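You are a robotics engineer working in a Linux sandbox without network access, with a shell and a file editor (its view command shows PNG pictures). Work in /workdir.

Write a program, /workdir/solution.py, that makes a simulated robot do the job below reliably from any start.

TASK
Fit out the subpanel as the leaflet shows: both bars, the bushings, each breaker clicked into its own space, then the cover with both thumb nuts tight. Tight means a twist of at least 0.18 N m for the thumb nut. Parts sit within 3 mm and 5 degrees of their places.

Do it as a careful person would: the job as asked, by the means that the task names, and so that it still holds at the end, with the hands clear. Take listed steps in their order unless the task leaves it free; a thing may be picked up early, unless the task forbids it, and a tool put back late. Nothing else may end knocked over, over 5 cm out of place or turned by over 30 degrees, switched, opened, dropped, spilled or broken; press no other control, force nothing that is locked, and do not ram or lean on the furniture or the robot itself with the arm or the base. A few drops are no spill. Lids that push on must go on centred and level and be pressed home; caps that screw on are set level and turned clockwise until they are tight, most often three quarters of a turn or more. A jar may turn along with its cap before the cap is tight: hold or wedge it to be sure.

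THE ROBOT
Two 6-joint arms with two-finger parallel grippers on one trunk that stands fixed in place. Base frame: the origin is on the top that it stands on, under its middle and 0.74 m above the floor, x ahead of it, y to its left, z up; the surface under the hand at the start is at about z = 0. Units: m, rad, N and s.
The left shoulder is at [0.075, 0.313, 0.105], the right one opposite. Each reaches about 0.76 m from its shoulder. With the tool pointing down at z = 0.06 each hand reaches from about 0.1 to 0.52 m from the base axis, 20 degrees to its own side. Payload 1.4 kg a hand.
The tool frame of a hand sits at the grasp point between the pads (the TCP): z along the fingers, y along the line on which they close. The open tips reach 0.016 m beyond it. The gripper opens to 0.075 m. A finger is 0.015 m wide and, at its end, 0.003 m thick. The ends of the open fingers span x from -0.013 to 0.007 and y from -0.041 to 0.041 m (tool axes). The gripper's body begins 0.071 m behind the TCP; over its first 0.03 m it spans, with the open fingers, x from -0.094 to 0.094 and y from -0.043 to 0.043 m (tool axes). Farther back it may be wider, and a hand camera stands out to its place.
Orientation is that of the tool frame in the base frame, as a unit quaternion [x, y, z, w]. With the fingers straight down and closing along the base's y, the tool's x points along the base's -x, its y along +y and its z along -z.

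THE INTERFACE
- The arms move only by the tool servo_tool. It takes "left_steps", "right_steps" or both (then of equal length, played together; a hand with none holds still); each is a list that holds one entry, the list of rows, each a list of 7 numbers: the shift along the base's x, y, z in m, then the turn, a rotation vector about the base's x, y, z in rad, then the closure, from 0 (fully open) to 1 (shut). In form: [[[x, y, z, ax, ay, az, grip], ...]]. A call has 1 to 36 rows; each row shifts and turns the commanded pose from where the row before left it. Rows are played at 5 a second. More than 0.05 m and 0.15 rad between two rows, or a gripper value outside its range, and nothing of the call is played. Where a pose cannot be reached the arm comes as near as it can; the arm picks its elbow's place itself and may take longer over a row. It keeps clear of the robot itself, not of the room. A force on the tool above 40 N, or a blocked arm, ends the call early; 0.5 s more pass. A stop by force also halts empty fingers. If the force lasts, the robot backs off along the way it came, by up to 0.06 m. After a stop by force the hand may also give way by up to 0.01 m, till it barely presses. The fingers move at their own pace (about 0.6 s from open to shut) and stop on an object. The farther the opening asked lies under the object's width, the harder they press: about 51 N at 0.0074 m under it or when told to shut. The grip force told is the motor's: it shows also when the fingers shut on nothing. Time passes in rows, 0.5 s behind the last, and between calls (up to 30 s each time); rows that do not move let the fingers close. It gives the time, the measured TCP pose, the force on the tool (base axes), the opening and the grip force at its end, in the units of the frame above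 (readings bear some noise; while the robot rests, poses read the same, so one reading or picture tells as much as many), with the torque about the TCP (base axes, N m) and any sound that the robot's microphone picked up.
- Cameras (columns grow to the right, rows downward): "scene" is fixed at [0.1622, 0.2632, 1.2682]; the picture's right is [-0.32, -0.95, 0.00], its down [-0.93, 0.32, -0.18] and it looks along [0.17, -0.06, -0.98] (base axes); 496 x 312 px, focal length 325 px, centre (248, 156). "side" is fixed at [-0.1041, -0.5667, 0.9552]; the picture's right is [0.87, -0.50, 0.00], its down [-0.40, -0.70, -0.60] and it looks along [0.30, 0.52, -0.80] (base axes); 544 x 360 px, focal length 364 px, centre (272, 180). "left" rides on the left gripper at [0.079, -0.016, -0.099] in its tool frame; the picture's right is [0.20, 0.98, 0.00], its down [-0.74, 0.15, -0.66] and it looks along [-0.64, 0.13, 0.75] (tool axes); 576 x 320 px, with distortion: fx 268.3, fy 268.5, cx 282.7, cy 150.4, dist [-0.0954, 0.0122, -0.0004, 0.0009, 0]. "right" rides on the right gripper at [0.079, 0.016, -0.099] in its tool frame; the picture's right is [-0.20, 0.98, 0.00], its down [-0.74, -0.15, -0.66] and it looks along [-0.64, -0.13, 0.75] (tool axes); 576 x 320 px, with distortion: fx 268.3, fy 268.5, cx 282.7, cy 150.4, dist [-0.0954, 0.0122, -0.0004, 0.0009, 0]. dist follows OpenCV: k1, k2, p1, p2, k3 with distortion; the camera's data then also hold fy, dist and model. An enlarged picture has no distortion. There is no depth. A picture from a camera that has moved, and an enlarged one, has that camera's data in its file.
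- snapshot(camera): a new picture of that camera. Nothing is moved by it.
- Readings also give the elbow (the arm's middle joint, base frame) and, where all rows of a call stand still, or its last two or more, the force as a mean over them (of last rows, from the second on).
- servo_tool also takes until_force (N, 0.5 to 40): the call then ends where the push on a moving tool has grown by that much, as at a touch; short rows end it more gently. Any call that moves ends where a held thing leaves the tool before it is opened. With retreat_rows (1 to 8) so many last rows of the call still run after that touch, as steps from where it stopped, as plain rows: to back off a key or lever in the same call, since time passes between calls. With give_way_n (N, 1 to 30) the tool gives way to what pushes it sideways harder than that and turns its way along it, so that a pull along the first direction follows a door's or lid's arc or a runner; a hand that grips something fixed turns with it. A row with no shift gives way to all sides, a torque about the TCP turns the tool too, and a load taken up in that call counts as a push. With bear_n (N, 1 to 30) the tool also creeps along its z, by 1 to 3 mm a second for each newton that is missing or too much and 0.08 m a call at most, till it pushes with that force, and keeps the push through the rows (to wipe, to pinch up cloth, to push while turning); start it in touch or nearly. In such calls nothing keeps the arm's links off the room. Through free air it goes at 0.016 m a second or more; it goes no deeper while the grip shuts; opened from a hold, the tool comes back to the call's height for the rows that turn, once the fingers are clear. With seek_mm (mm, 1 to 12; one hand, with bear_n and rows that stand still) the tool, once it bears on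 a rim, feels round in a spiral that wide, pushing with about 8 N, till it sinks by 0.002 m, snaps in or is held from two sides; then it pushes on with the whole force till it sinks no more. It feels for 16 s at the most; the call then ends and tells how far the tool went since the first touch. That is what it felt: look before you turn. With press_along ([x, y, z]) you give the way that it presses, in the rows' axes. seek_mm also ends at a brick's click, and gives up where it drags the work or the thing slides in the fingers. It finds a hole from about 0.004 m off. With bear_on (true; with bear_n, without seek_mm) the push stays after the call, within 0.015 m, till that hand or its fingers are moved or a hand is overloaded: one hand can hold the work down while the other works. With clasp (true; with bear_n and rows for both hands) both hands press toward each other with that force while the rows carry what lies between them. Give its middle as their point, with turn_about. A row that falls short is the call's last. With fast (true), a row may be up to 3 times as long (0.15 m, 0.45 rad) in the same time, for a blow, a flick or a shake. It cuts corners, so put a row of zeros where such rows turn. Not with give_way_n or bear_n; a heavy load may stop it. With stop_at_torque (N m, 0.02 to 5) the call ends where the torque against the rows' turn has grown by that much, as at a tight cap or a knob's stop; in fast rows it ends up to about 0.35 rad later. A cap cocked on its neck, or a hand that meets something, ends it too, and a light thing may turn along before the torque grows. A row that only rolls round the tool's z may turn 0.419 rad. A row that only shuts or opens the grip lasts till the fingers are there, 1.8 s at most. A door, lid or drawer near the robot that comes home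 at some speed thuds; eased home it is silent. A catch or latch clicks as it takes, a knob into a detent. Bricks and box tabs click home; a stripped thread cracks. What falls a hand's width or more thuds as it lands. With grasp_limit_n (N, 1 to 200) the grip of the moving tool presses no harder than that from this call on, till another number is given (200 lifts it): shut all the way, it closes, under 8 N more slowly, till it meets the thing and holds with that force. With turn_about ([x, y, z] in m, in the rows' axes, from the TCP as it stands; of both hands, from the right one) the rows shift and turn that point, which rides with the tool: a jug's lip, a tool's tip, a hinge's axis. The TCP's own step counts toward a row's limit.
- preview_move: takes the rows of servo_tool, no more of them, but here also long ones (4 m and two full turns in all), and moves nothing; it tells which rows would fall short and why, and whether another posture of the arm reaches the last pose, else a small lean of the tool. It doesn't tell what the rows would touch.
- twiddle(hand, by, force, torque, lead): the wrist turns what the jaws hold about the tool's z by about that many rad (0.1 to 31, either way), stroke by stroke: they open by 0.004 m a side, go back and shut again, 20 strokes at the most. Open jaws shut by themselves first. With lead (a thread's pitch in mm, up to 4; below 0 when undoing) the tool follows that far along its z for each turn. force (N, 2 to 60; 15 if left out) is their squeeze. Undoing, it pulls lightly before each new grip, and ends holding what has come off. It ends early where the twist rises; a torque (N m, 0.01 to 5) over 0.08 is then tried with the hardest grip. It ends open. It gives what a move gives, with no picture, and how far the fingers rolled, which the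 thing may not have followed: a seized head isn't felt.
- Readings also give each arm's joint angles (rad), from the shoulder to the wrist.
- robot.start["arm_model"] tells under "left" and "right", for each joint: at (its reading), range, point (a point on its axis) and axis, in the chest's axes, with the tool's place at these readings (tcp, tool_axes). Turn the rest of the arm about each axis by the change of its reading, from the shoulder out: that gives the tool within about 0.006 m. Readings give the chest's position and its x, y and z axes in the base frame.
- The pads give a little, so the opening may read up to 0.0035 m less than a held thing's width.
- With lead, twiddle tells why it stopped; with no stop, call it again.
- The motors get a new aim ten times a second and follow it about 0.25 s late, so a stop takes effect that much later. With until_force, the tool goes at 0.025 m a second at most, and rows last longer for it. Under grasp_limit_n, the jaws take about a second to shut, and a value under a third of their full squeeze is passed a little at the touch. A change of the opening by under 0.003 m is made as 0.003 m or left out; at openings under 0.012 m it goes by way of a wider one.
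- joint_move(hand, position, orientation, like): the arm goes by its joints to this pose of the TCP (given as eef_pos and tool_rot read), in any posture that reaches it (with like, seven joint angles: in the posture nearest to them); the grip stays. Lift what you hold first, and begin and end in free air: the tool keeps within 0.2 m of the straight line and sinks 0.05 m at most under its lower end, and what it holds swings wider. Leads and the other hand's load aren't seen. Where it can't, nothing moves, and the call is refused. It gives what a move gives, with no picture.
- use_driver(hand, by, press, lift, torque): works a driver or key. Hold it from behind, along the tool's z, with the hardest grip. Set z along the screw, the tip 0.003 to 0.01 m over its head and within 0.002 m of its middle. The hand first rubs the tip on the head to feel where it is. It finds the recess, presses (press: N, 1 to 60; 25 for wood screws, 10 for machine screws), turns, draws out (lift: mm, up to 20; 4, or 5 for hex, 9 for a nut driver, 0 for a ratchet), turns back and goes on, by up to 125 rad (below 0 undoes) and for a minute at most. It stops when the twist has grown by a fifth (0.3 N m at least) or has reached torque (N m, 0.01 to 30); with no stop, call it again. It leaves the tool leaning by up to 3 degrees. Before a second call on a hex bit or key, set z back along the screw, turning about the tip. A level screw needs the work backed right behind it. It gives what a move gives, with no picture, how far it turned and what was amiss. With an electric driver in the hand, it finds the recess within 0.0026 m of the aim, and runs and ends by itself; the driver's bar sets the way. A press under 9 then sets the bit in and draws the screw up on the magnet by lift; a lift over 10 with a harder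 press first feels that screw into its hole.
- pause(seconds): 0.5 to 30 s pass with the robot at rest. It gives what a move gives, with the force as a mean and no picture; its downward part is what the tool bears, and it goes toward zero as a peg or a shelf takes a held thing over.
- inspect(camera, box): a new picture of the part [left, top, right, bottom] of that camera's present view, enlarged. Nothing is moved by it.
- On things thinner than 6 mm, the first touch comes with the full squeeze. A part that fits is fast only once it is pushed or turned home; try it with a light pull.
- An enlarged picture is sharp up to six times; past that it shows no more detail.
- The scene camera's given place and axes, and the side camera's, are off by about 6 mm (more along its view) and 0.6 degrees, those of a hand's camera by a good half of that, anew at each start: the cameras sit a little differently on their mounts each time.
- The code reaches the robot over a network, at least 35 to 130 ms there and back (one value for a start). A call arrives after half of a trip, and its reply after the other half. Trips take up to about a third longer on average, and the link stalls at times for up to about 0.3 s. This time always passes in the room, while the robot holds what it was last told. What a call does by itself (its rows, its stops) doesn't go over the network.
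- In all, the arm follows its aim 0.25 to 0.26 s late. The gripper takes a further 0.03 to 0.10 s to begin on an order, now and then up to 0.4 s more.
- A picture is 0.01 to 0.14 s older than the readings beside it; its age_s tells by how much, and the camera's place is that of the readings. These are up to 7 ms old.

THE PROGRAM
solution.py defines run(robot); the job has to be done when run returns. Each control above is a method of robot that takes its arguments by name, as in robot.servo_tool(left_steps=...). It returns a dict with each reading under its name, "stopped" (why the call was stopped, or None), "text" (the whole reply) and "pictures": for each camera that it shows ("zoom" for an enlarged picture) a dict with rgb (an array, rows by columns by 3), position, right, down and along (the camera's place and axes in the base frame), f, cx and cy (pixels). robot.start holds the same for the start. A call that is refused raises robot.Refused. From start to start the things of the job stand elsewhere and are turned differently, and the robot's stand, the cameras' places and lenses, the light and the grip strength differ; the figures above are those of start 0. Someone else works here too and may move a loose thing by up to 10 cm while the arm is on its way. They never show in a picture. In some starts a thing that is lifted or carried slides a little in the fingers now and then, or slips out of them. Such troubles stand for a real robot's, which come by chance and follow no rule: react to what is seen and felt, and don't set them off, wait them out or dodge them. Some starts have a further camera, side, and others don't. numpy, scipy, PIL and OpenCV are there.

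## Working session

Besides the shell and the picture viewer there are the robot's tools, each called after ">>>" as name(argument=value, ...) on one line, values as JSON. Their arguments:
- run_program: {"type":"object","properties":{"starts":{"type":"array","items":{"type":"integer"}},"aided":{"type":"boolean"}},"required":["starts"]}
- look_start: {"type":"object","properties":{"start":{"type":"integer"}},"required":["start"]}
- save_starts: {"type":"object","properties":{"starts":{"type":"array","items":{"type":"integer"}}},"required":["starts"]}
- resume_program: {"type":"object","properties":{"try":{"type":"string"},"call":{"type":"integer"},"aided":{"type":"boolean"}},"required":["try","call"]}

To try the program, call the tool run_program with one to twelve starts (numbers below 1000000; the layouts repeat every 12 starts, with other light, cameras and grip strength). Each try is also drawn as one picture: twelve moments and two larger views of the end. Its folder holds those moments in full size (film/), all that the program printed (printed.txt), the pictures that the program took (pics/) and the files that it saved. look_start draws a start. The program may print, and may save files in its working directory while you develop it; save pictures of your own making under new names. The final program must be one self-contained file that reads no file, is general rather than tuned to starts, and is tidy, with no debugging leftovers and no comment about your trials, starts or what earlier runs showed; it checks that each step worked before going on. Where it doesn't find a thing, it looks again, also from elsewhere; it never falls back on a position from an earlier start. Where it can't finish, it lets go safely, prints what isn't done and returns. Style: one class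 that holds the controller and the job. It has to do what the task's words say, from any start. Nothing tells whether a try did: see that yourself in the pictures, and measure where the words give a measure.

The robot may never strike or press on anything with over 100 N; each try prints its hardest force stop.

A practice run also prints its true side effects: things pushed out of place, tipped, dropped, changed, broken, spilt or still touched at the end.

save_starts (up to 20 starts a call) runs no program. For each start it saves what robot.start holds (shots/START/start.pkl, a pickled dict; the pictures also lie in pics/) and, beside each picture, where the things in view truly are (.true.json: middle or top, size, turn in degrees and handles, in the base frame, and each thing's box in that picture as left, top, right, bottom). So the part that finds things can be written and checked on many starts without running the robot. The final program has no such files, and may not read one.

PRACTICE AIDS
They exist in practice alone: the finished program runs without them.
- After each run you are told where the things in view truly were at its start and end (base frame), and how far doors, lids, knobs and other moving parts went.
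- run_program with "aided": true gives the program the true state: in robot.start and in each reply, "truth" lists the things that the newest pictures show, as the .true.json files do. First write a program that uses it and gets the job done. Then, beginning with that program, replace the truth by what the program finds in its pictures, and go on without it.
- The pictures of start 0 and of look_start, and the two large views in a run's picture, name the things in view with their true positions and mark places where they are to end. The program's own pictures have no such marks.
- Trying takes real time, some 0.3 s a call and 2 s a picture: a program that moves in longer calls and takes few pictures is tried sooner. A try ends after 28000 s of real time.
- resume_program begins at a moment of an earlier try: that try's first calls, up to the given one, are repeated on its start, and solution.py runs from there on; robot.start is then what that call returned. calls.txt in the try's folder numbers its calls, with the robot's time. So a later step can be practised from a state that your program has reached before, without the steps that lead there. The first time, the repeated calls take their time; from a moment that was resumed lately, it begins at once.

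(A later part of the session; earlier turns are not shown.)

```bash
cd /workdir; sed -n 272,302p src/h_job.py; cat src/g_move.py
```

```text
        self.look_at_load(a)
        T, stand = self.releases(a, place[None], 2.0, self.banned[:-1])[0][0], STAND * (thing.kind.name == "cover")
        if self.room_round(thing, [place])[0] < 3 * MM:
            raise RuntimeError(f"something lies where the {thing.kind.name} was to go")
        self.settle(a, shifted(T, (stand + 0.010) * UP), 2.0 * MM, 2)
        self.settle(a, shifted(T, (stand + 0.003) * UP), 1.2 * MM, 2)
        self.glide(a, shifted(T, -1.0 * MM * UP), 0.02, until_force=10)
        self.banned.pop()
        doubt = 1.5 + distance(self.place_of(thing), place)[1] / 8
        self.hand_over(thing, None, settled(thing.kind, self.place_of(thing)), lying_spread(thing.kind, doubt, 1.3 * doubt))
        self.let_go(a, thing.grasp)

    def set_aside(self, a):
        """Put the thing in a hand down wherever it goes most easily."""
        spots, costs = self.free_spots(a.held)
        near = np.argsort(costs + np.abs(norm(spots - a.plate[:3, 3], axis=1) - 0.3))[:12]
        places = np.array([shifted(rz(yaw) @ rest, spots[i]) for i in near for rest in a.held.kind.rests for yaw in range(0, 360, 30)])
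        height = apply(places, a.held.kind.shape.corners)[..., 2].max(1)
        blocked = 100 * (self.room_round(a.held, places) < 0.01)
        self.put_down(a, places[(self.releases(a, places, 0.0, self.banned)[1] + 20 * height + blocked).argmin()])

    def fetch(self, name, seats):
        """Get a thing of a kind into a hand, held so that it can go into one of its seats (box frame)."""
        for _ in range(14):
            goals, held = [self.box.T @ seat for seat in seats], [a.held for a in self.arms if a.held]
            plans = [self.plan(t, goals, self.banned) for t in held or self.at_hand(name)]
            carry = min(filter(None, plans), key=lambda c: c.cost, default=None)
            if carry is None and held:
                self.set_aside(held[0].parent)
            elif carry is None:
                if not any(self.shift(t) for t in self.at_hand(name) if self.out_of_grasp(t)):

    # ------------------------------------------------------------ room to move

    def other(self, a):
        return self.arms[a is self.arms[0]]

    def obstacles(self, skip=None):
        return ([(t.kind.shape, self.place_of(t), BYSTANDERS.get(t.kind.name, 0)) for t in self.things
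                 if t is not skip and (t.parent is None or t.parent is self.box)]
                + [(FOOT, a.plate, 0) for a in self.arms])

    def over_slats(self, points):
        i, j = np.moveaxis(np.rint((points[..., :2] - TABLE_CORNER) / CELL).astype(int).clip(0, np.array(TABLE_CELLS) - 1), -1, 0)
        return np.hypot(self.to_slats[i, j], np.maximum(points[..., 2] - 0.012, 0))

    def leeway(self, a, postures, gap, beside=None):
        """For postures of an arm, how far it stays from where the robot's guard against itself would hold it back."""
        b = self.other(a)
        read = [[arm.plate] + links(arm.plate, q - bend(arm.plate, q, self.x[arm.slot]))
                for arm, q in ((a, postures), (b, self.posture(b) if beside is None else beside))]
        return from_guard(a.name, gap, *read)

    def room(self, a, postures, gap, skip=None, beside=None, most=0.025, tight=False):
        """For postures of an arm, the least room that is left round it, and the height of its lowest point.

        The thing named by skip is left out, whether it lies or is held; beside is the other arm's posture.
        """
        frames, b, leeway = self.skeleton(a, postures), self.other(a), self.leeway(a, postures, gap, beside)
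        local, needs = hand_points(a.name, gap, tight)
        points, bodies, own = apply(frames[6], local), capsules(frames), as_room(leeway)
        if a.held and a.held is not skip:
            skin = apply(a.held.T, a.held.kind.skin)
            own = np.minimum(own, (from_capsules(apply(frames[6], skin), bodies[:3] + POLE) - 0.02 * norm(skin, axis=1)).min(1))
            points, needs = np.concatenate([points, apply(frames[6], skin)], 1), np.r_[needs, 0.02 * norm(skin, axis=1)]
        lowest = (points[..., 2] - needs).min(1)
        balls = [(p + t * (q - p), radius + 0.008) for p, q, radius in bodies[3:] for t in (0.33, 0.67, 1)]
        points = np.concatenate([points, np.stack([p for p, _ in balls], 1)], 1)
        needs = np.r_[needs, [radius for _, radius in balls]]
        theirs = self.skeleton(b, self.posture(b) if beside is None else beside)
        theirs = capsules(theirs)[2:] + [(theirs[5][:3, 3], theirs[6][:3, 3], 0.11)]
        around = np.minimum(from_capsules(points, theirs) - 0.005 - needs, 3 * (points[..., 2] - needs))
        if skip is None or skip.kind.name != "cover":
            around = np.minimum(around, self.over_slats(points) - needs)
        return np.min([own, around.min(1), clearance(self.obstacles(skip), points, needs, most)], 0), lowest

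    def nearest(self, a, T):
        """The posture that brings the tool to a place, leaning from the pose as far as the joints need it."""
        offsets, q = self.x[a.slot][OFFSETS], inverse(a.base, T)[0]
        low, high = JOINT_LOW + offsets + [0.05, 0.05, 0.45, 0.05, 0.05, 0.05], upper_limits(q[2]) + offsets - 0.05
        if (q > low).all() and (q < high).all():
            return q
        return least_squares(lambda q: untwist(inv(T) @ forward(a.base, q)) * np.repeat([60, 1], 3),
                             q.clip(low + 0.01, high - 0.01), bounds=(low, high), max_nfev=30).x

    def over(self, a, T, height, gap):
        """A posture some height over a tool pose, and farther from the arm's base if there is more room there."""
        out = (T[:3, 3] - a.plate[:3, 3]) * [1, 1, 0]
        Q = np.array([self.nearest(a, shifted(T, height * way_out(T) + step * MM * out / norm(out))) for step in (0, 10, 20, 35)])
        return Q[self.room(a, Q, gap, beside=self.parking(self.other(a)), most=3 * MM)[0].round(5).argmax()]

    def clear_part(self, a, corners, gap, ends):
        """Postures on straight lines between some, as far as they keep clear of everything and, far from a way's ends, high."""
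        way = np.vstack([corners[0]] + [np.linspace(p, q, int(np.abs(q - p).max() / 0.025) + 2)[1:] for p, q in zip(corners, corners[1:])])
        T = forward(a.base, way)
        gone = np.r_[0, np.cumsum(norm(np.diff(T[:, :3, 3], axis=0), axis=1) + 0.05 * norm(np.diff(way, axis=0), axis=1))]
        i = np.unique(np.r_[np.searchsorted(gone, np.arange(0, gone[-1], 0.012)), 0, len(way) - 1])
        room, lowest = self.room(a, np.vstack([ends, way[i]]), gap)
        from_ends = norm(T[i, :3, 3] - forward(a.base, ends)[:, None, :3, 3], axis=2) + 0.05 * norm(way[i] - ends[:, None], axis=2)
        need_room = np.minimum(room[:2, None] - 0.002 - 0.3 * np.maximum(room[:2, None], 0) + 0.12 * from_ends, 0.015).min(0)
        need_height = np.minimum(lowest[:2, None] - 0.012 + 0.45 * from_ends, 0.078).min(0)
        clear = np.logical_and.accumulate((room[2:] >= need_room) & (lowest[2:] >= need_height))
        return way[:i[clear].max(initial=0) + 1]

    def ways(self, a, ends, gap):
        """Clear ways between two postures: straight, lifted at the ends, higher up, or where two random trees meet."""
        first, last = ([q] + [self.nearest(a, shifted(forward(a.base, q), dz * UP)) for dz in (0.025, 0.05, 0.08)] for q in ends)
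        trials = [first[:i] + last[:j][::-1] for i, j in ((1, 1), (2, 2), (3, 3), (4, 4), (1, 3), (3, 1), (2, 4), (4, 2))]
        for share, i, j in [(share, i, j) for share in (0.4, 1) for i, j in ((3, 3), (1, 1), (4, 4), (1, 4), (4, 1))]:
            raised = [q + share * (np.r_[q[0], RAISED, 0, q[5]] - q) for q in (first[i - 1], last[j - 1])]
            trials.append(first[:i] + raised + last[:j][::-1])
        for corners in trials:
            way = self.clear_part(a, corners, gap, ends)
            if np.allclose(way[-1], ends[1]):
                yield way
        trees = [[self.clear_part(a, lifted[:i], gap, ends) for i in (1, 3)] for lifted in (first, last)]
        for n in range(250):
            aim = ends[0] + self.rng.random() * (ends[1] - ends[0])
            aim = np.r_[aim[0], RAISED, 0, aim[5]] + self.rng.normal(size=6) * (0.3 + n / 500) * [1, 1, 1, 1, 1, 1.7]
            aim = aim.clip(JOINT_LOW + [0.17, 0.17, 0.7, 0.17, 0.5, 0.17], JOINT_HIGH - [0.17, 0.17, 0.17, 0.17, 0.5, 0.17])
            for tree in trees[::(-1) ** n]:
                branch = min(tree, key=lambda branch: norm(branch[-1] - aim))
                tree.append(np.vstack([branch, self.clear_part(a, [branch[-1], aim], gap, ends)]))
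                aim = tree[-1][-1]
            if np.allclose(trees[0][-1][-1], trees[1][-1][-1]):
                yield np.vstack([trees[0].pop(), trees[1].pop()[::-1]])

    def held_back(self, a, postures):
        """How many of some postures in a row are still ahead where the robot would hold the arm back, if it would.

        The last one may be missed by a little, and by more from afar, where the preview is less exact.
        """
        if self.leeway(a, postures, a.gap).min() < 0.02:
            text = self.robot.preview_move(**self.rows(a, [a.read] + [self.reading_for(a, q) for q in postures]))["text"]
            short = re.search(r"row (\d+): the arm would meet[^;]*; short by ([\d.]+) m", text)
            allowed = 0.003 + 0.02 * distance(self.tool(a), forward(a.base, postures[-1]))[0]
            if short and (int(short[1]) < len(postures) or float(short[2]) > allowed):
                return len(postures) + 1 - int(short[1])

    def route(self, a, goal, gap, onward=()):
        """A clear way to a posture, on which the robot won't hold the arm back and from which it can go onward."""
        if self.room(a, goal[None], gap)[0][0] < -2 * MM:
            raise RuntimeError(f"the {a.name} arm has no room where it is to go")
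        for way in islice(self.ways(a, np.array([self.posture(a), goal]), gap), 25):
            held_back = self.held_back(a, np.vstack([way[::1 + len(way) // 28], goal, *onward]))
            if held_back is None:
                return way
            if held_back <= len(onward) + 1:
                break
        raise RuntimeError(f"the {a.name} arm finds no clear way")

    # ------------------------------------------------------------ moving

    @staticmethod
    def rows(a, poses):
        grip = float(np.clip(1 - a.opening / OPEN, 0, 1))
        return {a.name + "_steps": [[[*map(float, B[:3, 3] - A[:3, 3]), *map(float, rotvec(B @ inv(A))), grip]
                                     for A, B in zip(poses, poses[1:])]]}

    def play(self, a, poses, origin=None, **options):
        """Lead the tool through poses, as its readings go. Tells why it was stopped, if it was.

        The rows start from the last reading, which makes up for how far the tool had trailed, or from an origin.
        """
        poses = [a.read if origin is None else origin, *poses]
        for first in range(0, len(poses) - 1, 36):
            self.read(self.robot.servo_tool(**self.rows(a, poses[first:first + 37]), **options))
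            if self.reply["stopped"]:
                break
        return self.reply["stopped"]

    def reading_for(self, a, q):
        """What the tool's pose reads when the joints truly stand at q."""
        learnt = self.x[a.slot]
        return forward(a.plate, q - bend(a.plate, q - bend(a.plate, q, learnt), learnt))

    def travel(self, a, goal, opening=None, alone=False, onward=()):
        """Go to a posture by a clear way, after the other arm has made room."""
        b = self.other(a)
        if not alone and np.abs(self.posture(b) - self.parking(b)).max() > 0.15:
            self.travel(b, self.parking(b), alone=True)
        if opening is not None and opening < a.opening - 0.003:
            if self.room(a, np.tile(self.posture(a), (16, 1)), np.linspace(opening, a.gap, 16))[0].min() < 2 * MM:
                self.travel(a, self.parking(a))
            self.set_fingers(a, opening)
        way = self.route(a, goal, a.gap if opening is None else opening, onward)
        a.opening = a.opening if opening is None or a.gap < opening else opening
        T = forward(a.base, way)
        effort = np.r_[0, np.cumsum(np.max([norm(np.diff(T[:, :3, 3], axis=0), axis=1) / 0.042, norm(rotvec(T[1:] @ inv(T[:-1])), axis=1) / 0.13,
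                                            np.abs(np.diff(way, axis=0)).max(1) / 0.16], 0) + 1e-9)]
        rows = int(effort[-1]) + 5
        pace = np.minimum(np.minimum(np.arange(rows), np.arange(rows)[::-1]) * 0.3 + 0.2, 1)
        at = np.cumsum(pace) / pace.sum() * effort[-1]
        poses = [self.reading_for(a, q) for q in np.array([np.interp(at, effort, column) for column in way.T]).T]
        stopped = self.play(a, poses)
        if stopped or distance(a.read, poses[-1])[0] > 0.025:
            a.astray = not stopped
            raise RuntimeError(f"the {a.name} arm was held up on its way: {stopped}")
        if opening is not None and opening != a.opening:
            self.set_fingers(a, opening)

    @staticmethod
    def parking(a, swing=1.9):
        return np.r_[np.sign(a.plate[1, 3]) * swing, RAISED, 0, 0]

    def reading_at(self, a, T):
        return self.reading_for(a, inverse(a.base, T @ inv(twist(self.x[a.slot][LOCAL])))[0])

    def glide(self, a, T, speed=0.06, **options):
        """Move the tool straight to a true pose nearby. Tells why it was stopped, if it was."""
        goal = self.reading_at(a, T)
        shift, angle = distance(a.read, goal)
        rows = int(max(shift / (0.2 * speed), angle / (60 * speed))) + 1
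        return self.play(a, [between(a.read, goal, (i + 1) / rows) for i in range(rows)], **options)

    def settle(self, a, T, within=0.6 * MM, tries=4, speed=0.06, **options):
        """Bring the tool to a true pose nearby, through free air, and make up for the joints' friction."""
        for left in range(tries, 0, -1):
            shift, angle = distance(self.tool(a), T)
            if shift < within and angle < 0.3 + 0.5 * within / MM:
                break
            stopped = self.glide(a, T, speed, **options)
            miss = max(np.divide(distance(self.tool(a), T), (0.009, 3)))
            if stopped or miss > (2.4 if left == tries else 1):
                a.astray = not stopped
                raise RuntimeError(f"the {a.name} hand was held up: {stopped}")

    def aim_anew(self, a):
        """Bring an arm's command, which has run away from the arm, back to close by where it is."""
        shifts = np.array([(0, 0, 0.02), (0, 0, 0), *(grid(20, 20) + 0.015 * UP)])
        Q = np.array([self.nearest(a, shifted(self.tool(a), shift)) for shift in shifts])
        for q in Q[np.argsort(-self.room(a, Q, a.gap, most=0.01)[0], kind="stable")]:
            T = self.reading_for(a, q)
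            with suppress(self.robot.Refused):
                self.read(self.robot.joint_move(hand=a.name, position=T[:3, 3].tolist(), like=list(self.reply[a.name + "_joint angles"]),
                                                orientation=Rotation.from_matrix(T[:3, :3]).as_quat().tolist()))
                a.astray = False
                return
        raise RuntimeError(f"the {a.name} arm is stuck")

    def set_fingers(self, a, opening, **options):
        a.opening = opening
        self.play(a, [a.read], **options)

    # ------------------------------------------------------------ planning how a thing gets to its place

    def strain(self, a, thing, places, grasps, exact=True, slack=0.0, banned=(), lift=LIFT, tight=False):
        """The cost of holding a thing at places by grasps; only the exact one heeds what is in the way.

        Banned are pairs of an arm and a tool pose that have failed.
        """
        tools = np.array(places)[:, None] @ np.array([g.G for g in grasps]).reshape(-1, 4, 4)
        q, lifted, margin = self.reach(a, tools, lift)
        cost = np.where(margin > -0.02 * slack, 0.35 * np.exp(-np.maximum(margin, 0) / 0.15), np.inf)
        for T in [T for b, T in banned if b is a]:
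            cost[(norm(tools[..., :3, 3] - T[:3, 3], axis=-1) < 0.012) & (norm(tools[..., :3, :3] - T[:3, :3], axis=(2, 3)) < 0.22)] = np.inf
        which, parked = np.isfinite(cost), self.parking(self.other(a))
        if exact and which.any():
            openings = np.broadcast_to([g.opening for g in grasps], cost.shape)[which]
            q, lifted = q[which], lifted[which]
            room = np.concatenate([np.minimum(self.room(a, q[i], openings[i], thing, parked, 0.012, tight)[0],
                                              as_room(self.leeway(a, lifted[i], openings[i], parked)))
                                   for i in np.array_split(np.arange(len(q)), 1 + len(q) // 500)])
            cost[which] += np.where(room > -MM * slack, (1.5 + 1.5 * tight) * np.exp(-np.maximum(room, -0.01) / 0.003), np.inf)
        return cost

    def reach(self, a, tools, lift=LIFT):
        """Postures for tool poses and for a little higher up, and what the joints have to spare (rad)."""
        offsets = self.x[a.slot][OFFSETS]
        (q, margin), (lifted, above) = (inverse(a.base, T, offsets) for T in (tools, shifted(tools, lift * way_out(tools))))
        return q, lifted, np.minimum(margin - 0.055, above - 0.015)

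    @staticmethod
    def tipped(grasps, tips):
        """Grasps turned by some angles about the pads, so that a thing that is let go drops onto a face."""
        return [NS(G=g.G @ mm(z=10) @ ry(tip) @ mm(z=-10), opening=g.opening, cost=(tip / 17) ** 2) for tip in tips for g in grasps]

    @staticmethod
    def present_grasp(thing):
        return NS(**{**vars(thing.grasp), "G": inv(thing.T), "odd": True, "cost": 0})

    def first_grasps(self, thing, banned):
        """The grasps to plan with, and what it costs each arm to begin with each."""
        grasps, here = thing.kind.grasps, self.place_of(thing)
        if thing.parent is not None and thing.parent is not self.box:
            return grasps + [self.present_grasp(thing)], np.array([[np.inf] * len(grasps) + [0 if a is thing.parent else np.inf]
                                                                   for a in self.arms])

        begin = np.array([self.strain(a, thing, [here], grasps, banned=banned, tight=not thing.flat)[0] for a in self.arms])
        for a in self.arms if (begin + [g.cost for g in grasps]).min() > 1.5 else ():
            for g, strain in self.best_ways(a, thing, here, odd_grasps)[::5]:
                grasps, begin = grasps + [g], np.c_[begin, [strain if b is a else np.inf for b in self.arms]]
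        return grasps, begin

    def free_spots(self, thing):
        """Spots on the table where a thing could be put down, with the cost of each. The cover may go on its stand."""
        cover, spots = thing.kind.name == "cover", grid(600, 20) + [0, self.box.T[1, 3], 0.01]
        radius = 0.09 if cover else norm((thing.kind.shape.corners - thing.kind.shape.centre)[:, :2], axis=1).max()
        spots = spots[(spots[:, 0] > 0.05) & (spots[:, 0] < 0.53)]
        obstacles = self.obstacles(thing) + [(SLAB, self.place_of(t) * [[1], [1], [0], [1]] + np.diag([0, 0, 1, 0]), 0)
                                             for t in self.loose() if t is not thing and t.kind.name == "cover"]
        room = np.min([clearance(obstacles, spots[:, None], np.zeros(1), radius + 0.07), self.over_slats(spots) + cover,
                       from_capsules(spots, POLE), *[norm(spots - a.plate[:3, 3], axis=1) - 0.09 for a in self.arms]], 0) - radius
        picked = []
        for i in np.argsort(norm(spots - self.box.T[:3, 3], axis=1) / 10 - room):
            if room[i] > 0.015 and all(norm(spots[i] - spots[j]) > 0.045 for j in picked):
                picked.append(i)
        return spots[picked] * [1, 1, 0], 0.8 * np.exp(-room[picked] / 0.02)

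    def room_round(self, thing, places):
        """How far, up to some millimetres, a thing would stay from all else at each of some places."""
        s, skin = thing.kind.shape, apply(np.array(places), thing.kind.skin)
        others = np.vstack([apply(self.place_of(t), t.kind.skin) for t in self.things if t is not thing and not t.lost])
        return np.min([clearance(self.obstacles(thing), skin, np.zeros(skin.shape[1]), 0.015), from_capsules(skin, POLE).min(1),
                       clearance([(s, np.eye(4), 0)], apply(inv(np.array(places)), others), np.zeros(len(others)), 0.015)], 0)

    def stopovers(self, thing, ways, every_rest):
        """Poses on the table where a thing could change hands, their costs, and the rough strain of each arm and grasp."""
        k, here = thing.kind, self.place_of(thing)
        spots, costs = self.free_spots(thing)
        costs += 0.6 * (norm(spots - here[:3, 3], axis=1) + norm(spots - self.box.T[:3, 3], axis=1))
        handy = np.min([np.abs(norm(spots - a.plate[:3, 3], axis=1) - 0.36) for a in self.arms], 0)
        near = np.argsort(costs + 3 * handy)[:25 if every_rest else None]
        lying = max(k.rests, key=lambda rest: rest[2, :3] @ here[2, :3])
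        rests = [rest for rest in k.rests if rest is k.rests[0] or rest is lying or every_rest]
        places = np.array([shifted(rz(yaw) @ rest, spots[i]) for rest in rests for i in near for yaw in range(0, 360, 15)])
        strains = np.full((len(rests), 24 * len(near), 2, len(ways)), np.inf)
        for rest, some, table in zip(rests, np.split(places, len(rests)), strains) if len(near) else ():
            slender = k.family == "bar" and abs(rest[2, 0]) > 0.9
            above = [i for i, g in enumerate(ways) if self.above_table(rest @ g.G, g.opening) and not (slender and g.cost)]
            for n, a in enumerate(self.arms):
                table[:, n, above] = self.strain(a, thing, some, [ways[i] for i in above], False) + 0.1
        blocked = np.where(self.room_round(thing, places) < 0.012, np.inf, 0) if len(near) and k.name == "cover" else 0
        return places, np.tile(np.repeat(costs[near], 24), len(rests)) + blocked, strains.reshape(-1, 2, len(ways))

    def plan(self, thing, goals, banned=()):
        """The next carry on the cheapest way to one of the goals: arm, grasp, where to, and whether that is the goal.

        Arms and grasps change on the table. Only if need be, the thing is also turned onto other faces there.
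        """
        grasps, begin = self.first_grasps(thing, banned)
        at_goals = np.array([[self.fitting_strain(a, thing, goal, grasps, banned) for a in self.arms] for goal in goals])
        if not np.isfinite(begin.min() + at_goals.min()):
            return None
        return (self.cheapest(thing, goals, grasps, begin, at_goals, banned, False)
                or self.cheapest(thing, goals, grasps, begin, at_goals, banned, True))

    def cheapest(self, thing, goals, grasps, begin, at_goals, banned, every_rest):
        """The first carry of the best chain of carries. What is in the way is only worked out for the stopovers on it."""
        own = np.array([g.cost for g in grasps]) + 1
        ways = self.tipped(grasps, TIPS if every_rest else (0,))
        places, stay, strains = [], np.zeros(0), np.zeros((0, 2, len(ways)))
        if (begin + own + at_goals.min(0)).min() > 2.4:
            places, stay, strains = self.stopovers(thing, ways, every_rest)
        exact, regular = np.zeros(len(places), bool), np.where([g.odd for g in grasps], np.inf, own)

        def putting(table):
            return (table + [g.cost for g in ways]).reshape(*table.shape[:-1], len(ways) // len(grasps), len(grasps)).min(-2)

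        take, put = strains[..., :len(grasps)] + regular, putting(strains)
        while exact.sum() < 200:
            onward, from_place = at_goals.min(0), np.full(len(places), np.inf)
            for _ in range(3 if len(places) else 0):
                from_place = stay + 0.025 * exact.sum() * ~exact + (take + onward).min((1, 2))
                onward = np.minimum(onward, (put + from_place[:, None, None]).min(0))
            total, carries = begin + own + onward, []
            cost = total.min()
            if not np.isfinite(cost):
                break
            while len(carries) < 5 and (not carries or carries[-1][2] is not None):
                n, i = np.unravel_index(total.argmin(), total.shape)
                p = None if at_goals[:, n, i].min() <= onward[n, i] else (put[:, n, i] + from_place).argmin()
                carries.append((n, i, p))
                total = total if p is None else take[p] + onward
            unsure = [p for _, _, p in carries if p is not None and not exact[p]]
            if not unsure:
                n, i, p = carries[0]
                return NS(thing=thing, arm=self.arms[n], grasp=grasps[i], final=p is None, cost=cost,
                          place=goals[at_goals[:, n, i].argmin()] if p is None else places[p])
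            for p in unsure:
                for n, a in enumerate(self.arms):
                    chosen = np.flatnonzero(np.isfinite(strains[p, n]))
                    strains[p, n, chosen] = self.strain(a, thing, [places[p]], [ways[i] for i in chosen], banned=banned)[0]
                exact[p], take[p], put[p] = True, strains[p, :, :len(grasps)] + regular, putting(strains[p])

    def best_ways(self, a, thing, place, ways):
        """The easiest touches or odd grasps of a thing and their strains, by a random search that narrows down."""
        draws = self.rng.uniform(-1, 1, (6000, 8))
        for slack in (8, 4, 2, 1, 0):
            every = ways(thing.kind, place, draws)
            picks = [NS(G=g.pick, opening=g.opening) for g in every]
            strains = self.strain(a, thing, [place], picks, slack=slack, banned=self.banned, tight=not (thing.flat or slack > 3))[0]
            best = np.argsort(strains + [g.cost for g in every])[:min(60, np.isfinite(strains).sum())]
            if not len(best):
                break
            draws = np.repeat([every[i].draw for i in best], 25, 0)
            draws = (draws + self.rng.normal(size=draws.shape) * [3, 3, 1, 1, 0.7, 0, 1, 4] * (0.04 + 0.01 * slack)).clip(-1, 1)
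        return [(every[i], strains[i]) for i in best[::2]]

    def prospects(self, thing, directions):
        """For each of some directions, the cost of moving a thing that way over the table and of picking it up there."""
        shifts = np.array([0.03, 0.06, 0.1])[:, None, None] * directions
        ways = np.array([[shifted(thing.T, share * shift) for share in np.linspace(0, 1, 7)] for shift in shifts.reshape(-1, 3)])
        room, ends = np.minimum(self.room_round(thing, ways.reshape(-1, 4, 4)), 4 * MM).reshape(len(ways), -1), ways[:, -1]
        picks = np.min([(self.strain(a, thing, ends, thing.kind.grasps) + [g.cost for g in thing.kind.grasps]).min(1) for a in self.arms], 0)
        awkward = np.min([np.abs(norm(ends[:, :3, 3] - a.plate[:3, 3], axis=1) - 0.32) for a in self.arms], 0)
        costs = np.where((room > room[:, :1] - 1.5 * MM).all(1), np.minimum(picks, 4) + 10 * awkward, np.inf)
        return (costs.reshape(3, -1) + 3 * norm(shifts, axis=2)).min(0)

    def plan_shift(self, thing):
        """The cheapest way to push or drag a thing toward where it is easier to pick up: an arm and its touch, if any."""
        directions = rz(np.arange(0, 360, 15))[:, :3, 0]
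        costs, options = self.prospects(thing, directions), []

        def promising(ways, *arguments):
            every = ways(*arguments)
            for touch in every:
                touch.cost += costs[(directions @ touch.direction).argmax()]
            return [touch for touch in every if touch.cost < costs.min() + 5]

        for ways in (shoves, touches):
            for a in self.arms:
                for touch, strain in self.best_ways(a, thing, thing.T, partial(promising, ways)):
                    ends = [shifted(thing.T, share * STROKE * touch.direction) for share in (0.5, 1)]
                    options.append((touch.cost + max(strain, *self.strain(a, thing, ends, [touch], tight=True)[:, 0]), a, touch))
        return min([(np.inf, None, None)] + options, key=lambda option: option[0])[1:]

    @staticmethod
    def above_table(T, opening):
        points, needs = hand_points("left", opening)
        return (points @ T[2, :3] + T[2, 3] > needs).all()

    def fitting_strain(self, a, thing, goal, grasps, banned):
        """The cost of holding a thing in its place, or as near to it as the fingers can go."""
        cost = np.array([g.fitting for g in grasps])
        which = np.flatnonzero(np.isfinite(cost))
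        short = np.array([self.held_short(thing.kind, grasps[i]) for i in which])
        raised = [NS(G=shifted(grasps[i].G, height * UP), opening=grasps[i].opening) for i, height in zip(which, short)]
        cost[which] += 40 * short + self.strain(a, thing, [goal], raised, slack=1.5 if thing is a.held else 0.5, banned=banned,
                                                lift=(ENTRY[thing.kind.family] + 3) * MM - short[:, None])[0]
        return cost

    @staticmethod
    def held_short(k, grasp):
        """How far above its seat a thing has to be let go, so that the fingers stay off the box's rim."""
        if k.name != "bushing" or grasp.axis != 0:
            return 0.0
        tips = apply(grasp.G, finger_points(0.032, 2 * MM))
        return (RIM + 3 - NOTCH_SEAT) * MM - tips[np.abs(tips[:, 1]) < 0.008, 2].min()
```

```bash
cd /workdir; sed -n 150,339p src/e_body.py; cat dev/x13.py
```

```text
def from_guard(hand, gaps, frames, theirs):
    """How far an arm stays from where the robot would hold it back, by its frames and the other arm's as they read."""
    bars = placed(guarded_hand(hand) + GUARDED_ARM, frames)
    points = np.stack([a + t * (b - a) for a, b, _ in bars for t in np.linspace(0, 1, 5)], 1)
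    points[:, :30] += np.repeat([1, -1], 15)[:, None] * (frames[7][:, :3, 1] * (OPEN - np.asarray(gaps))[..., None] / 2)[:, None]
    radii, n = np.repeat([radius for *_, radius in bars], 5), -5 * len(GUARDED_ARM)
    feet = np.min([norm(np.maximum(np.abs(points - plate[:3, 3] - 0.031 * UP) - [0.028, 0.096, 0.018], 0), axis=-1)
                   for plate in (frames[0], theirs[0])], 0) - 0.021
    others = from_capsules(points, placed(GUARDED, theirs) + placed(GUARDED_POLE, [np.eye(4)]))
    return np.minimum((from_capsules(points[:, :n], placed(GUARDED[:2], frames)) - radii[:n]).min(1),
                      (np.minimum(feet, others) - radii).min(1))


def as_room(leeway):
    """The guard is only known to some millimetres, and coming up against it does no harm."""
    return np.maximum(0.4 * (leeway + 4 * MM), leeway - 8 * MM)


def way_out(T):
    """The shift, one unit high, by which open fingers come off a thing: upward along their pads."""
    up = UP - T[..., 2:3, 1] * T[..., :3, 1]
    return up / np.maximum(up[..., 2:], 0.5)


# ---------------------------------------------------------------- ways to hold things

OPEN, SPARE = 0.075, 10 * MM


def grasps_of(s, axis, width, aim, depth, limits, rolls, towards=2, cost=0.0, steepest=-1):
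    """Grasps (tool poses in a thing's frame) that close along one of its axes, rolled about that axis.

    Unrolled, the fingers come down the axis named by towards. Their tips lie some depth beyond the aim and
    within the limits (mm). Grasps rolled no more than steepest also serve to fit the thing into its place.
    """
    closing, found = np.eye(3)[axis], []
    tip, opened = np.array([(-7, 0, 16), (5, 0, 16)]) * MM, finger_points(width * MM + SPARE, 2 * MM)
    for roll in rolls:
        for y in (closing, -closing):
            z = rot(closing * rad(roll)) @ -np.eye(3)[towards]
            G = pose(np.zeros(3), np.c_[np.cross(y, z), y, z])
            G = shifted(G, np.array(aim) * MM - apply(G, np.array([-2.5, 0, 16 - depth]) * MM))
            low, high = np.array(limits[0]) * MM - apply(G, tip).min(0), np.array(limits[1]) * MM - apply(G, tip).max(0)
            G = shifted(G, np.where(low > high, (low + high) / 2, np.clip(0, low, high)))
            for lift in np.arange(0, 4, 0.5):
                if from_solids(s.solids, s.hulls, apply(mm(z=lift) @ G, opened), 0.01).min() > 3.2 * MM:
                    G = mm(z=lift) @ G
                    found.append(NS(G=G, pick=G, width=width * MM, opening=width * MM + SPARE, axis=axis, odd=False,
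                                    cost=cost + 0.08 * lift, fitting=(roll / 50) ** 2 if abs(roll) <= steepest else np.inf))
                    break
    return found


def ways_to_hold(k):
    s, upright, around = k.shape, range(-60, 61, 10), range(-180, 180, 20)
    half, both_ways = s.corners[:, 1].max() / MM, [*upright, 135, 180, 225]
    if k.family == "breaker":
        sides = [roll for roll in range(-180, 180, 15) if abs(abs(roll) - 90) <= 45]
        return (grasps_of(s, 0, 40, (0, 0, 55), 6, [(0, 3.5 - half, 49.5), (0, half - 3.5, 70)], range(-120, 121, 6), steepest=18)
                + grasps_of(s, 1, 2 * half, (0, 0, 36), 4, [(-34, 0, 3), (34, 0, 44)], range(-120, 121, 20), cost=0.1)
                + [g for x in (-29, 29) for g in grasps_of(s, 2, 46, (x, 0, 23), 6, [(-36, 3.5 - half, 23), (36, half - 3.5, 23)],
                                                          sides, towards=0, cost=0.5)])
    if k.family == "bar":
        return (grasps_of(s, 1, 14, (0, 0, 7.5), 5, [(-40, 0, 3), (40, 0, 12)], both_ways, steepest=30)
                + grasps_of(s, 2, 15, (0, 0, 7.5), 4, [(-40, -4, 7.5), (40, 4, 7.5)], range(-180, 180, 15), towards=1, cost=0.3))
    if k.family == "bushing":
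        return (grasps_of(s, 1, 16, (0, 0, 13), 7, [(-13, 0, 4), (13, 0, 22)], sorted({*upright, *around}), steepest=40)
                + grasps_of(s, 0, 32, (0, 0, 20), 4, [(0, -5, 14), (0, 5, 23)], range(-180, 180, 5), cost=0.3, steepest=50))
    if k.family == "nut":
        one = grasps_of(s, 1, 25.4, (0, 0, 8), 4, [(-9, 0, 4), (9, 0, 11)], sorted({*upright, *around}), steepest=0)
        for g in one:
            g.G[:2, 3] *= np.isinf(g.fitting)
        return [NS(**{**vars(g), "G": rz(yaw) @ g.G, "pick": rz(yaw) @ g.G}) for yaw in range(0, 180, 30) for g in one]
    return grasps_of(s, 0, 8, (-14, 0, 13), 8, [(-14, -25, 5.5), (-14, 25, 20)], upright, steepest=30)


def grips_of(k):
    """The blocks of a thing that fingers can close on: axis, and least and greatest x, y and z (mm)."""
    half = k.shape.corners[:, 1].max() / MM
    return {"breaker": [(0, (-20, -half, 46), (20, half, 60)), (1, (-37, -half, 0), (37, half, 46)),
                        (2, (20, -half, 0), (37, half, 46)), (2, (-37, -half, 0), (-20, half, 46)),
                        (2, (-20, -half, 0), (2, half, 60))],
            "bar": [(axis, (-45, -7, 0), (45, 7, 15)) for axis in (1, 2)],
            "bushing": [(axis, (-16, -8, 0), (16, 8, 26)) for axis in range(3)],
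            "nut": [(1, (-6, -12.7, 3), (6, 12.7, 15)), (2, (-9, -9, 0), (9, 9, 15))],
            "cover": [(0, (-18, -30, 2), (-10, 30, 22))]}[k.family]


def axes_of(y, z):
    """Poses at the origin, by their y and z axes."""
    T = np.tile(np.eye(4), (len(y), 1, 1))
    T[:, :3, :3] = np.stack([np.cross(y, z), y, z], -1)
    return T


def touches(k, place, draws):
    """Ways to set fingertips on the top of a thing, in the form of grasps, from rows of numbers between -1 and 1.

    A row tells where on the top, how the tool leans and is turned, and whether the shut tips or one open finger touch.
    """
    s, found = k.shape, []
    top = apply(place, s.spot[s.facing @ place[2, :3] > 0.5])
    top = top[top[:, 2] > top[:, 2].max() - 2 * MM]
    for mode, (opening, sides) in enumerate(((OPEN, (-1,)), (0.0, (-1, 1)), (OPEN, (1,)))):
        rows = draws[np.digitize(draws[:, 5], (-0.33, 0.33)) == mode]
        wanted = top.mean(0)[:2] + rows[:, :2] * np.ptp(top, axis=0)[:2] / 2
        spots = top[norm(wanted[:, None] - top[:, :2], axis=2).argmin(1)]
        spots += (top.mean(0) - spots) * (0.6 if k.name == "nut" else 0.3)
        tools = turn(0, rows[:, 2]) @ turn(1, rows[:, 3]) @ DOWN @ turn(2, 3.5 * rows[:, 4])
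        tips = apply(tools, np.vstack([finger(side, opening, 0, 1) for side in sides]))
        weights = np.exp(-(tips[..., 2:] - tips[..., 2:].min(1, keepdims=True)) / MM)
        tools[:, :3, 3] = spots - (weights * tips).sum(1) / weights.sum(1)
        points = apply(tools, np.vstack([finger(side, opening) for side in (-1, 1)]))
        points[points[..., 2] > top[0, 2] - 1.5 * MM] += UP
        free = clearance([(s, place, 0)], points, np.zeros(points.shape[1]), 0.01) > 6 * MM if len(rows) else []
        costs = 2 * (2 + tools[:, 2, 2]) + norm(spots - top.mean(0), axis=1) / 0.02 + 5 * opening
        found += [NS(G=G, pick=G, opening=opening, direction=turn(2, 3.5 * row[6])[:3, 0], cost=cost, draw=row, on_top=True)
                  for G, cost, row in zip(inv(place) @ tools[free], costs[free], rows[free])]
    return found


def shoves(k, place, draws):
    """Ways to set fingertips just behind a thing, in the form of grasps, from rows of numbers between -1 and 1.

    A row tells how high up, how the tool leans and is turned, which finger pushes, toward where, and how far the hand is open.
    """
    corners, centre = apply(place, k.shape.corners), apply(place, k.shape.centre)
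    bottom, top, fingers = corners[:, 2].min(), corners[:, 2].max(), finger_points(1e-6, 3 * MM)
    heights = bottom + 9 * MM + draws[:, 0].clip(0) * max(top - bottom - 14 * MM, 0)
    fingers = fingers[fingers[:, 2] > -0.04]
    openings, directions = (OPEN * (0.6 + 0.8 * draws[:, 7])).clip(0, OPEN), turn(2, 3.5 * draws[:, 6])[:, :3, 0]
    tools = turn(0, draws[:, 2]) @ turn(1, draws[:, 3]) @ DOWN @ turn(2, 3.5 * draws[:, 4])
    points = apply(tools, fingers + np.sign(fingers) * [0, 0.5, 0] * openings[:, None, None])
    pushing = (fingers[:, 1] * draws[:, 5:6] > 0) | (openings[:, None] == 0)
    tools[:, 2, 3] = heights - np.where(pushing, points[..., 2], np.inf).min(1)
    ahead = np.where(pushing & (points[..., 2] + tools[:, 2:3, 3] < top + MM), np.einsum("npi,ni->np", points, directions), -np.inf)
    weights = np.exp((ahead - ahead.max(1, keepdims=True)) / (2 * MM))[..., None]
    front = (weights * points).sum(1) / weights.sum(1)
    back = ((corners - centre) @ directions.T).min(0) - 3.5 * MM - ahead.max(1) + (front * directions).sum(1)
    tools[:, :2, 3] = (centre + back[:, None] * directions - front)[:, :2]
    points += tools[:, None, :3, 3]
    free = (points[..., 2].min(1) > 3 * MM) & (clearance([(k.shape, place, 0)], points, np.zeros(len(fingers)), 0.01) > 2 * MM)
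    costs = 1 + tools[:, 2, 2] + 20 * (heights - bottom)
    return [NS(G=G, pick=G, opening=openings[i], direction=directions[i], cost=costs[i], draw=draws[i], on_top=False)
            for i, G in zip(np.flatnonzero(free), inv(place) @ tools[free])]


def odd_grasps(k, place, draws):
    """Grasps for a thing that lies awkwardly, from rows of numbers between -1 and 1. Askew fingers square it up.

    A row tells where on a face, how the tool leans, how it is skewed, and which block of the thing it closes on.
    """
    found, blocks = [], [(*grip, flip) for grip in grips_of(k) for flip in (-1, 1) if abs(place[2, grip[0]]) < 0.8]
    pad = np.array([(x, 0, z) for z in np.arange(15.3, -12, -1.5) for x in np.arange(4.3, -7 - 0.75 * (16 - z), -2)]) * MM
    fingers = finger_points(1e-6, 3 * MM)
    fingers = fingers[fingers[:, 2] > -0.04]
    for n, (axis, low, high, flip) in enumerate(blocks):
        rows = draws[np.digitize(draws[:, 5], np.linspace(-1, 1, len(blocks) + 1)[1:-1]) == n]
        low, high = np.array(low) * MM, np.array(high) * MM
        width, thin = high[axis] - low[axis], high[axis] - low[axis] < 0.017
        spin = turn(2, rows[:, 6] * np.pi / 2 * (k.family == "nut" and axis == 1))
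        z = -(turn(0, rows[:, 2]) @ turn(1, rows[:, 3]))[:, :3, 2]
        y = flip * (turn(2, rows[:, 4] * (0.8 if thin else 0.4)) @ place @ spin)[:, :3, axis]
        y = np.cross(z, np.cross(UP, y))
        G = inv(place @ spin) @ axes_of(y / norm(y, axis=1)[:, None], z)
        aim = (low + high) / 2 + np.insert(rows[:, :2], axis, 0, 1) * (high - low) / 2
        G[:, :3, 3] = aim - G[:, :3, :3] @ [-0.001, 0, 0.016]
        askew, areas = np.arccos(np.abs(G[:, axis, 1]).clip(0.3, 1)), []
        for side in (-1, 1):
            points = apply(G, pad) + side * G[:, None, :3, 1] * (width / 2 / np.cos(askew))[:, None, None]
            areas.append(3 * np.delete((points > low) & (points < high), axis, -1).all(-1).sum(1))
        area = np.min(areas, 0)
        opening = np.minimum(width / np.cos(askew) + 0.018 * np.tan(askew) + (8 + 3 * rows[:, 7]) * MM, OPEN)
        i = np.flatnonzero((area > 25) & (askew < rad(50 if thin else 35)))
        points = apply(spin[i] @ G[i], fingers + np.sign(fingers) * [0, 0.5, 0] * opening[i, None, None])
        room = clearance([(k.shape, np.eye(4), 0)], points, np.zeros(len(fingers)), 0.01) if len(i) else np.zeros(0)
        cost = 1 + (askew[i] / rad(25 if thin else 15)) ** 2 + 60 / area[i] + 10 * norm(aim[i] - k.shape.centre, axis=1) \
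            + 4 * np.exp(-room / (1.2 * MM))
        for j, c in zip(i[room > 1.5 * MM], cost[room > 1.5 * MM]):
            swing = np.cross(G[j, :3, 1], np.eye(3)[axis] * np.sign(G[j, axis, 1])) / np.sinc(askew[j] / np.pi)
            found.append(NS(G=spin[j] @ about(aim[j], np.r_[0, 0, 0, swing]) @ G[j], pick=spin[j] @ G[j], width=width,
                            opening=opening[j], axis=axis, odd=True, cost=c, fitting=np.inf, draw=rows[j]))
    return found


for each in KINDS.values():
    each.grasps = ways_to_hold(each) if each.name not in ("box", "leaflet", "carton") else []
    skin = np.vstack([each.shape.edge, each.shape.spot])
    each.skin = np.vstack([each.shape.corners[::1 + len(each.shape.corners) // 50], skin[::1 + len(skin) // 110]])
def body(F):
    F.banned = []; a = F.arms[1]; nut = max((t for t in F.things if t.kind.name == 'nut'), key=lambda t: t.T[0, 3])
    def truth():
        t = min((t for t in F.robot.truth if 'nut' in t['name']), key=lambda t: norm(nut.T[:3, 3] - t['centre'])); return np.array(t['centre']) / MM, t['tilt']
    def reset():
        for _ in range(4):
            t = [t for t in F.at_hand('nut') if t.T[1, 3] < -0.41 or t.T[0, 3] > 0.2]
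            if not t: F.look_over(np.array([0.15, -0.48, 0]), 2); continue
            c = F.plan(t[0], [mm(150, -480, 0) @ rz(y) for y in range(0, 360, 45)])
            if F.take(c.arm, c.thing, c.grasp): F.put_down(c.arm, c.place)
            if c.final and not c.arm.held: return c.thing
    d = np.array([0, -1., 0])
    for n, (off, lean, bear, speed) in enumerate(CONFIGS):
        if n == 0 or nut.lost or nut.T[1, 3] < -0.53 or abs(nut.T[2, 2]) < 0.9: nut = reset()
        def tool():
            T = rx(-lean) @ axes_of(np.array([[1., 0, 0]]), np.array([[0, 0, -1.]]))[0]; tips = apply(T, finger(1, 0, 0, 1))
            T[:3, 3] = nut.T[:3, 3] * [1, 1, 0] + [0, off * MM, 0.015] - [0, tips[:, 1].mean(), tips[:, 2].min()]; return T
        F.approach(a, nut, inv(nut.T) @ tool(), 0.0); F.banned = []; T = tool(); t0 = truth()
        F.settle(a, shifted(T, LIFT * UP), 2.5 * MM, 2); F.settle(a, shifted(T, 0.004 * UP), 1.0 * MM, 3); F.glide(a, shifted(T, -0.001 * UP), 0.015, until_force=5)
        F.play(a, [a.read] * 8, bear_n=bear, press_along=[0, 0, -1]); f0 = a.force.copy(); p0 = F.tool(a); rows = int(30 / speed)
        F.play(a, [shifted(a.read, d * 0.03 * (i + 1) / rows) for i in range(rows)], bear_n=bear, press_along=[0, 0, -1]); f1 = a.force.copy(); p1 = F.tool(a)
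        F.play(a, [shifted(a.read, 0.008 * UP)]); p2 = F.tool(a); F.play(a, [a.read]); 
        F.hand_over(nut, None, shifted(nut.T, (p1 - p0)[:3, 3] * [.7, .7, 0]), lying_spread(nut.kind, 6, 10)); F.rise(a); F.look_over(nut.T[:3, 3]); t1 = truth()
        print('>', (off, lean, bear, speed), 'at', _f((p0 - T)[:3, 3] / MM), 'F', _f(f0[1:], 0), _f(f1[1:], 0), 'tool', _f((p1 - p0)[:3, 3] / MM), 'lean %.1f' % np.degrees(rotvec(p1 @ inv(p0))[0]), 'jump', _f((p2 - p1)[1, 3] / MM, 0), 'nut', _f(t1[0] - t0[0], 0), t1[1])
CONFIGS = [(4, 5, 3, 3), (0, 5, 3, 3), (4, 5, 8, 3), (0, 5, 8, 3), (4, 15, 5, 3), (0, 15, 5, 3), (-3, 15, 5, 3), (0, 5, 1.5, 3), (0, 5, 3, 8), (-3, 5, 3, 3), (0, -10, 3, 3), (4, -10, 3, 3)]
def run(robot): guarded(body, robot, '/workdir/runs/048_start214/state_175.pkl')
```

```bash
cd /workdir/dev; cat t_push.py; cat ed.py; sed -n 1,149p ../src/e_body.py
```

```text
exec(open('/workdir/dev/planlib.py').read())
run=sys.argv[1]; F=state(run,state(run,'all')[0]); F.__class__=G; F.banned=[]
F.things=[t for t in F.things if t.parent is not F.box]
nut=min((t for t in F.things if t.kind.name=='nut'),key=lambda t:t.T[0,3])
for x,y in ((-122,-72),(-126,-88),(-118,-88),(-135,-88),(-126,-104)):
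    nut.T=F.box.T@mm(x,y,0); t=time.time(); r=F.plan_shift(nut)
    if r[1] is None: print(x,y,None); continue
    a,g=r; T=nut.T@g.G; q=F.nearest(a,T)[None]
    print(x,y,a.name,g.on_top,'cost %.1f'%g.cost,'dir',_f(g.direction),'open %.0f'%(g.opening/MM),'z',_f(T[:3,2]),'y',_f(T[:3,1]),'room',_f(F.room(a,q,g.opening,nut,F.parking(F.other(a)))[0]/MM),'lee',_f(F.leeway(a,q,g.opening,F.parking(F.other(a)))/MM),'t %.0f'%(time.time()-t),'grasp %.1f'%F.first_grasps(nut,[])[1].min(),flush=True)
import glob
def sub(f,a,b,n=1):
    f=glob.glob(f'/workdir/src/{f}_*.py')[0] if len(f)==1 else f
    s=open(f).read(); assert s.count(a)>=1,(f,a); open(f,'w').write(s.replace(a,b,n))
def method(f,name,new):
    """replace a whole def (method or function) by name"""
    import re
    f=glob.glob(f'/workdir/src/{f}_*.py')[0]; s=open(f).read()
    m=re.search(r'^( *)def %s\(.*?(?=\n\n+(?:\1)?[^\s]|\n\n+ {0,4}(?:def |@|# ---)|\n*\Z)'%name,s,re.S|re.M); assert m,name
    open(f,'w').write(s[:m.start()]+new.strip('\n')+s[m.end():])


# ---------------------------------------------------------------- the robot's body

def tube(a, b, radius):
    """Points whose hull is a capsule."""
    ball = np.array([(x, y, z) for x in (-1, 0, 1) for y in (-1, 0, 1) for z in (-1, 0, 1) if x or y or z], float)
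    ball *= radius / norm(ball, axis=1)[:, None]
    return np.vstack([a + ball, b + ball])


# One finger, level by level: z, x from, x to, thickness (mm).
FINGER = [(16, -7, 5, 3), (8, -13, 7, 5), (0, -20, 7, 8), (-22, -42, 8, 15), (-37, -62, 9, 23), (-50, -94, 10, 30),
          (-64, -94, 10, 30)]
PALM = [block(-94, 10, -48, 48, -88, -62), block(-94, -10, -34, 34, -140, -88)]


def finger(side, gap, first=0, last=None):
    """Corners (m, tool frame) of some levels of a finger."""
    return np.array([(x, side * (gap / MM / 2 + y), z) for z, x0, x1, thick in FINGER[first:last]
                     for x in (x0, x1) for y in (0, thick)]) * MM


def stalk(hand):
    """The middle of a hand's camera, and where its stalk leaves the wrist (tool frame)."""
    return np.array([0.086, 0.017 if hand == "right" else -0.017, -0.108]), np.array([-0.044, 0, -0.112])


def hand_bodies(hand, gap):
    camera, root = stalk(hand)
    return ([finger(s, gap, i, i + 2) for s in (-1, 1) for i in range(len(FINGER) - 1)] + PALM
            + [tube(camera, camera, 0.024), tube(camera, root, 0.012)])


def arm_bodies(frames, hand, gap):
    """Convex bodies of an arm, as points in the base frame."""
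    at = [T[:3, 3] for T in frames]
    crook = apply(frames[2], np.array([-0.055, 0, 0.045]))
    return ([tube(at[0], at[0] + 0.1 * UP, 0.045), tube(at[1], at[2], 0.045), tube(at[2], crook, 0.052),
             tube(crook, at[3], 0.045), tube(at[3], at[4], 0.052), tube(at[4], apply(frames[5], 0.05 * UP), 0.045)]
            + [apply(frames[6], body) for body in hand_bodies(hand, gap)])


def along_edges(solid, spacing):
    """Points on the edges of a prism."""
    k = len(solid) // 2
    pairs = [(a + i, a + (i + 1) % k) for a in (0, k) for i in range(k)] + [(i, k + i) for i in range(k)]
    points = np.vstack([np.linspace(solid[a], solid[b], int(norm(solid[a] - solid[b]) / spacing) + 2) for a, b in pairs])
    return np.unique(points.round(5), axis=0)


def finger_points(gap, spacing, ribs=(0.5,)):
    """Points along the fingers' edges, and along some lines on their backs."""
    levels = [finger(side, gap).reshape(-1, 4, 3) for side in (-1, 1)]
    rails = [r[:, k] for r in levels for k in range(4)] + [r[2:, 1] + t * (r[2:, 3] - r[2:, 1]) for r in levels for t in ribs]
    return np.vstack([np.linspace(a, b, int(norm(a - b) / spacing) + 1, endpoint=False)
                      for rail in rails for a, b in zip(rail, rail[1:])])


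def hand_outline(hand, tight):
    """Points (tool frame) on or in the shut hand, how each moves as the hand opens, and the room (m) that each needs.

    For tight places there are more points, and the fingers need hardly any room.
    """
    camera, root = stalk(hand)
    fingers = finger_points(1e-6, 0.003, (0.2, 0.45, 0.7)) if tight else finger_points(1e-6, 0.009)
    palm = along_edges(PALM[0], 0.012)
    balls = [(camera, 0.019), (root - 0.013 * UP, 0.034)] + [(root + t * (camera - root), 0.009) for t in (0.4, 0.55, 0.7, 0.85)]
    points = np.vstack([fingers, palm, [centre for centre, _ in balls]])
    opens = np.sign(points) * [0, 0.5, 0] * (np.arange(len(points)) < len(fingers))[:, None]
    radii = np.r_[np.zeros(len(fingers) + len(palm)), [radius for _, radius in balls]]
    margins = 0.0005 + 0.04 * norm(points - [0, 0, 0.014], axis=1)
    return points, opens, radii + np.where(tight & (points[:, 2] > -0.04), 0, margins)


OUTLINES = {(hand, tight): hand_outline(hand, tight) for hand in HANDS for tight in (False, True)}


def hand_points(hand, gaps, tight=False):
    points, opens, needs = OUTLINES[hand, tight]
    return points + np.asarray(gaps)[..., None, None] * opens, needs


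def capsules(frames):
    """An arm from its foot to its hand, as ends and radii."""
    at, sideways = [T[..., :3, 3] for T in frames], 0.015 * frames[0][..., :3, 1]
    crook = at[2] + frames[2][..., :3, :3] @ [-0.055, 0, 0.045]
    return [(at[0], at[0] + 0.05 * UP, 0.045), (at[1] - sideways, at[1] + sideways, 0.045), (at[1], at[2], 0.032),
            (at[2], crook, 0.05), (crook, at[3], 0.042), (at[3], at[4], 0.045),
            (at[4], at[5] + 0.05 * frames[5][..., :3, 2], 0.042)]


def from_capsules(points, bodies):
    """Distances of points (..., n, 3) from the nearest of some capsules."""
    out = np.inf
    for a, b, radius in bodies:
        a, b = a[..., None, :], b[..., None, :]
        t = (((points - a) * (b - a)).sum(-1) / ((b - a) ** 2).sum(-1)).clip(0, 1)
        out = np.minimum(out, norm(points - a - t[..., None] * (b - a), axis=-1) - radius)
    return out


def from_solids(solids, hulls, points, most):
    """Distances of points (n, 3) from the nearest of some convex solids, up to a most for each."""
    out = np.zeros(len(points)) + most
    for solid, hull in zip(solids, hulls):
        i = np.flatnonzero(points[:, 2] < solid[:, 2].max() + out)
        away = norm(np.maximum(np.maximum(solid.min(0) - points[i], points[i] - solid.max(0)), 0), axis=1)
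        i, away = i[away < out[i]], away[away < out[i]]
        out[i] = np.minimum(out[i], np.maximum(np.where(away > 0, away, -1), (points[i] @ hull[:, :3].T + hull[:, 3]).max(1)))
    return out


def clearance(obstacles, points, needs, most):
    """For sets of points (sets, n, 3), the least room that is left to shapes at their places."""
    flat, need = points.reshape(-1, 3), np.tile(needs, len(points))
    out = np.full(len(flat), most)
    for s, T, extra in obstacles:
        corners, reach = apply(T, s.corners), out + need + extra
        low, high = corners.min(0), corners.max(0)
        i = np.flatnonzero(flat[:, 2] < high[2] + reach)
        i = i[(np.maximum(low[:2] - flat[i, :2], flat[i, :2] - high[:2]) < reach[i, None]).all(1)]
        if len(i):
            out[i] = from_solids(s.solids, s.hulls, apply(inv(T), flat[i]), reach[i]) - need[i] - extra
    return out.reshape(points.shape[:2]).min(1)


FOOT = shape([(block(-38, 38, -102, 102, 0, 8), "dark")], step=50, patch=50)
POLE = [(np.array([-0.02, 0, 0]), np.array([-0.02, 0, 0.03]), 0.064), (np.array([-0.02, 0, 0]), np.array([-0.2, 0, 0.6]), 0.04)]
TRUNK = [tube(*capsule) for capsule in POLE]

# The robot's own idea of its body, which it never lets overlap: frame (0: the arm's plate), ends and radius (mm).
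GUARDED = [(1, (11, 0, 117), (24, 0, 106), 51), (2, (14, 0, 30), (-33, 0, 252), 45), (3, (0, -34, 10), (-20, 34, 20), 62)]
GUARDED_POLE = [(0, (22, 0, 18), (0, 0, 74), 46), (0, (35, 0, 0), (-177, 0, 600), 28)]
GUARDED_ARM = [(4, (20, 0, 9), (-56, 0, 76), 34), (3, (-30, 0, 100), (0, 0, 252), 28)]


def guarded_hand(hand):
    """First come the parts that move with the fingers, as they stand when these are wide open."""
    fingers = [bar for s in (-1, 1) for bar in ((7, (2, s * 38, 7), (3, s * 52, -61), -1), (7, (-11, s * 36, 6), (-84, s * 61, -64), -4),
                                                (7, (-84, s * 50, -68), (-3, s * 51, -65), 6))]
    return fingers + [(7, (-84, s * 41, -68), (-3, s * 41, -65), 6) for s in (-1, 1)] \
        + [(7, (78, 18 if hand == "right" else -18, -113), (-44, 0, -112), 8), (7, (-44, 0, -90), (-44, 0, -177), 20)]


def placed(bars, frames):
    """Capsules in the base frame."""
    return [(*np.moveaxis(apply(frames[i], np.array([a, b]) * MM), -2, 0), radius * MM) for i, a, b, radius in bars]
```

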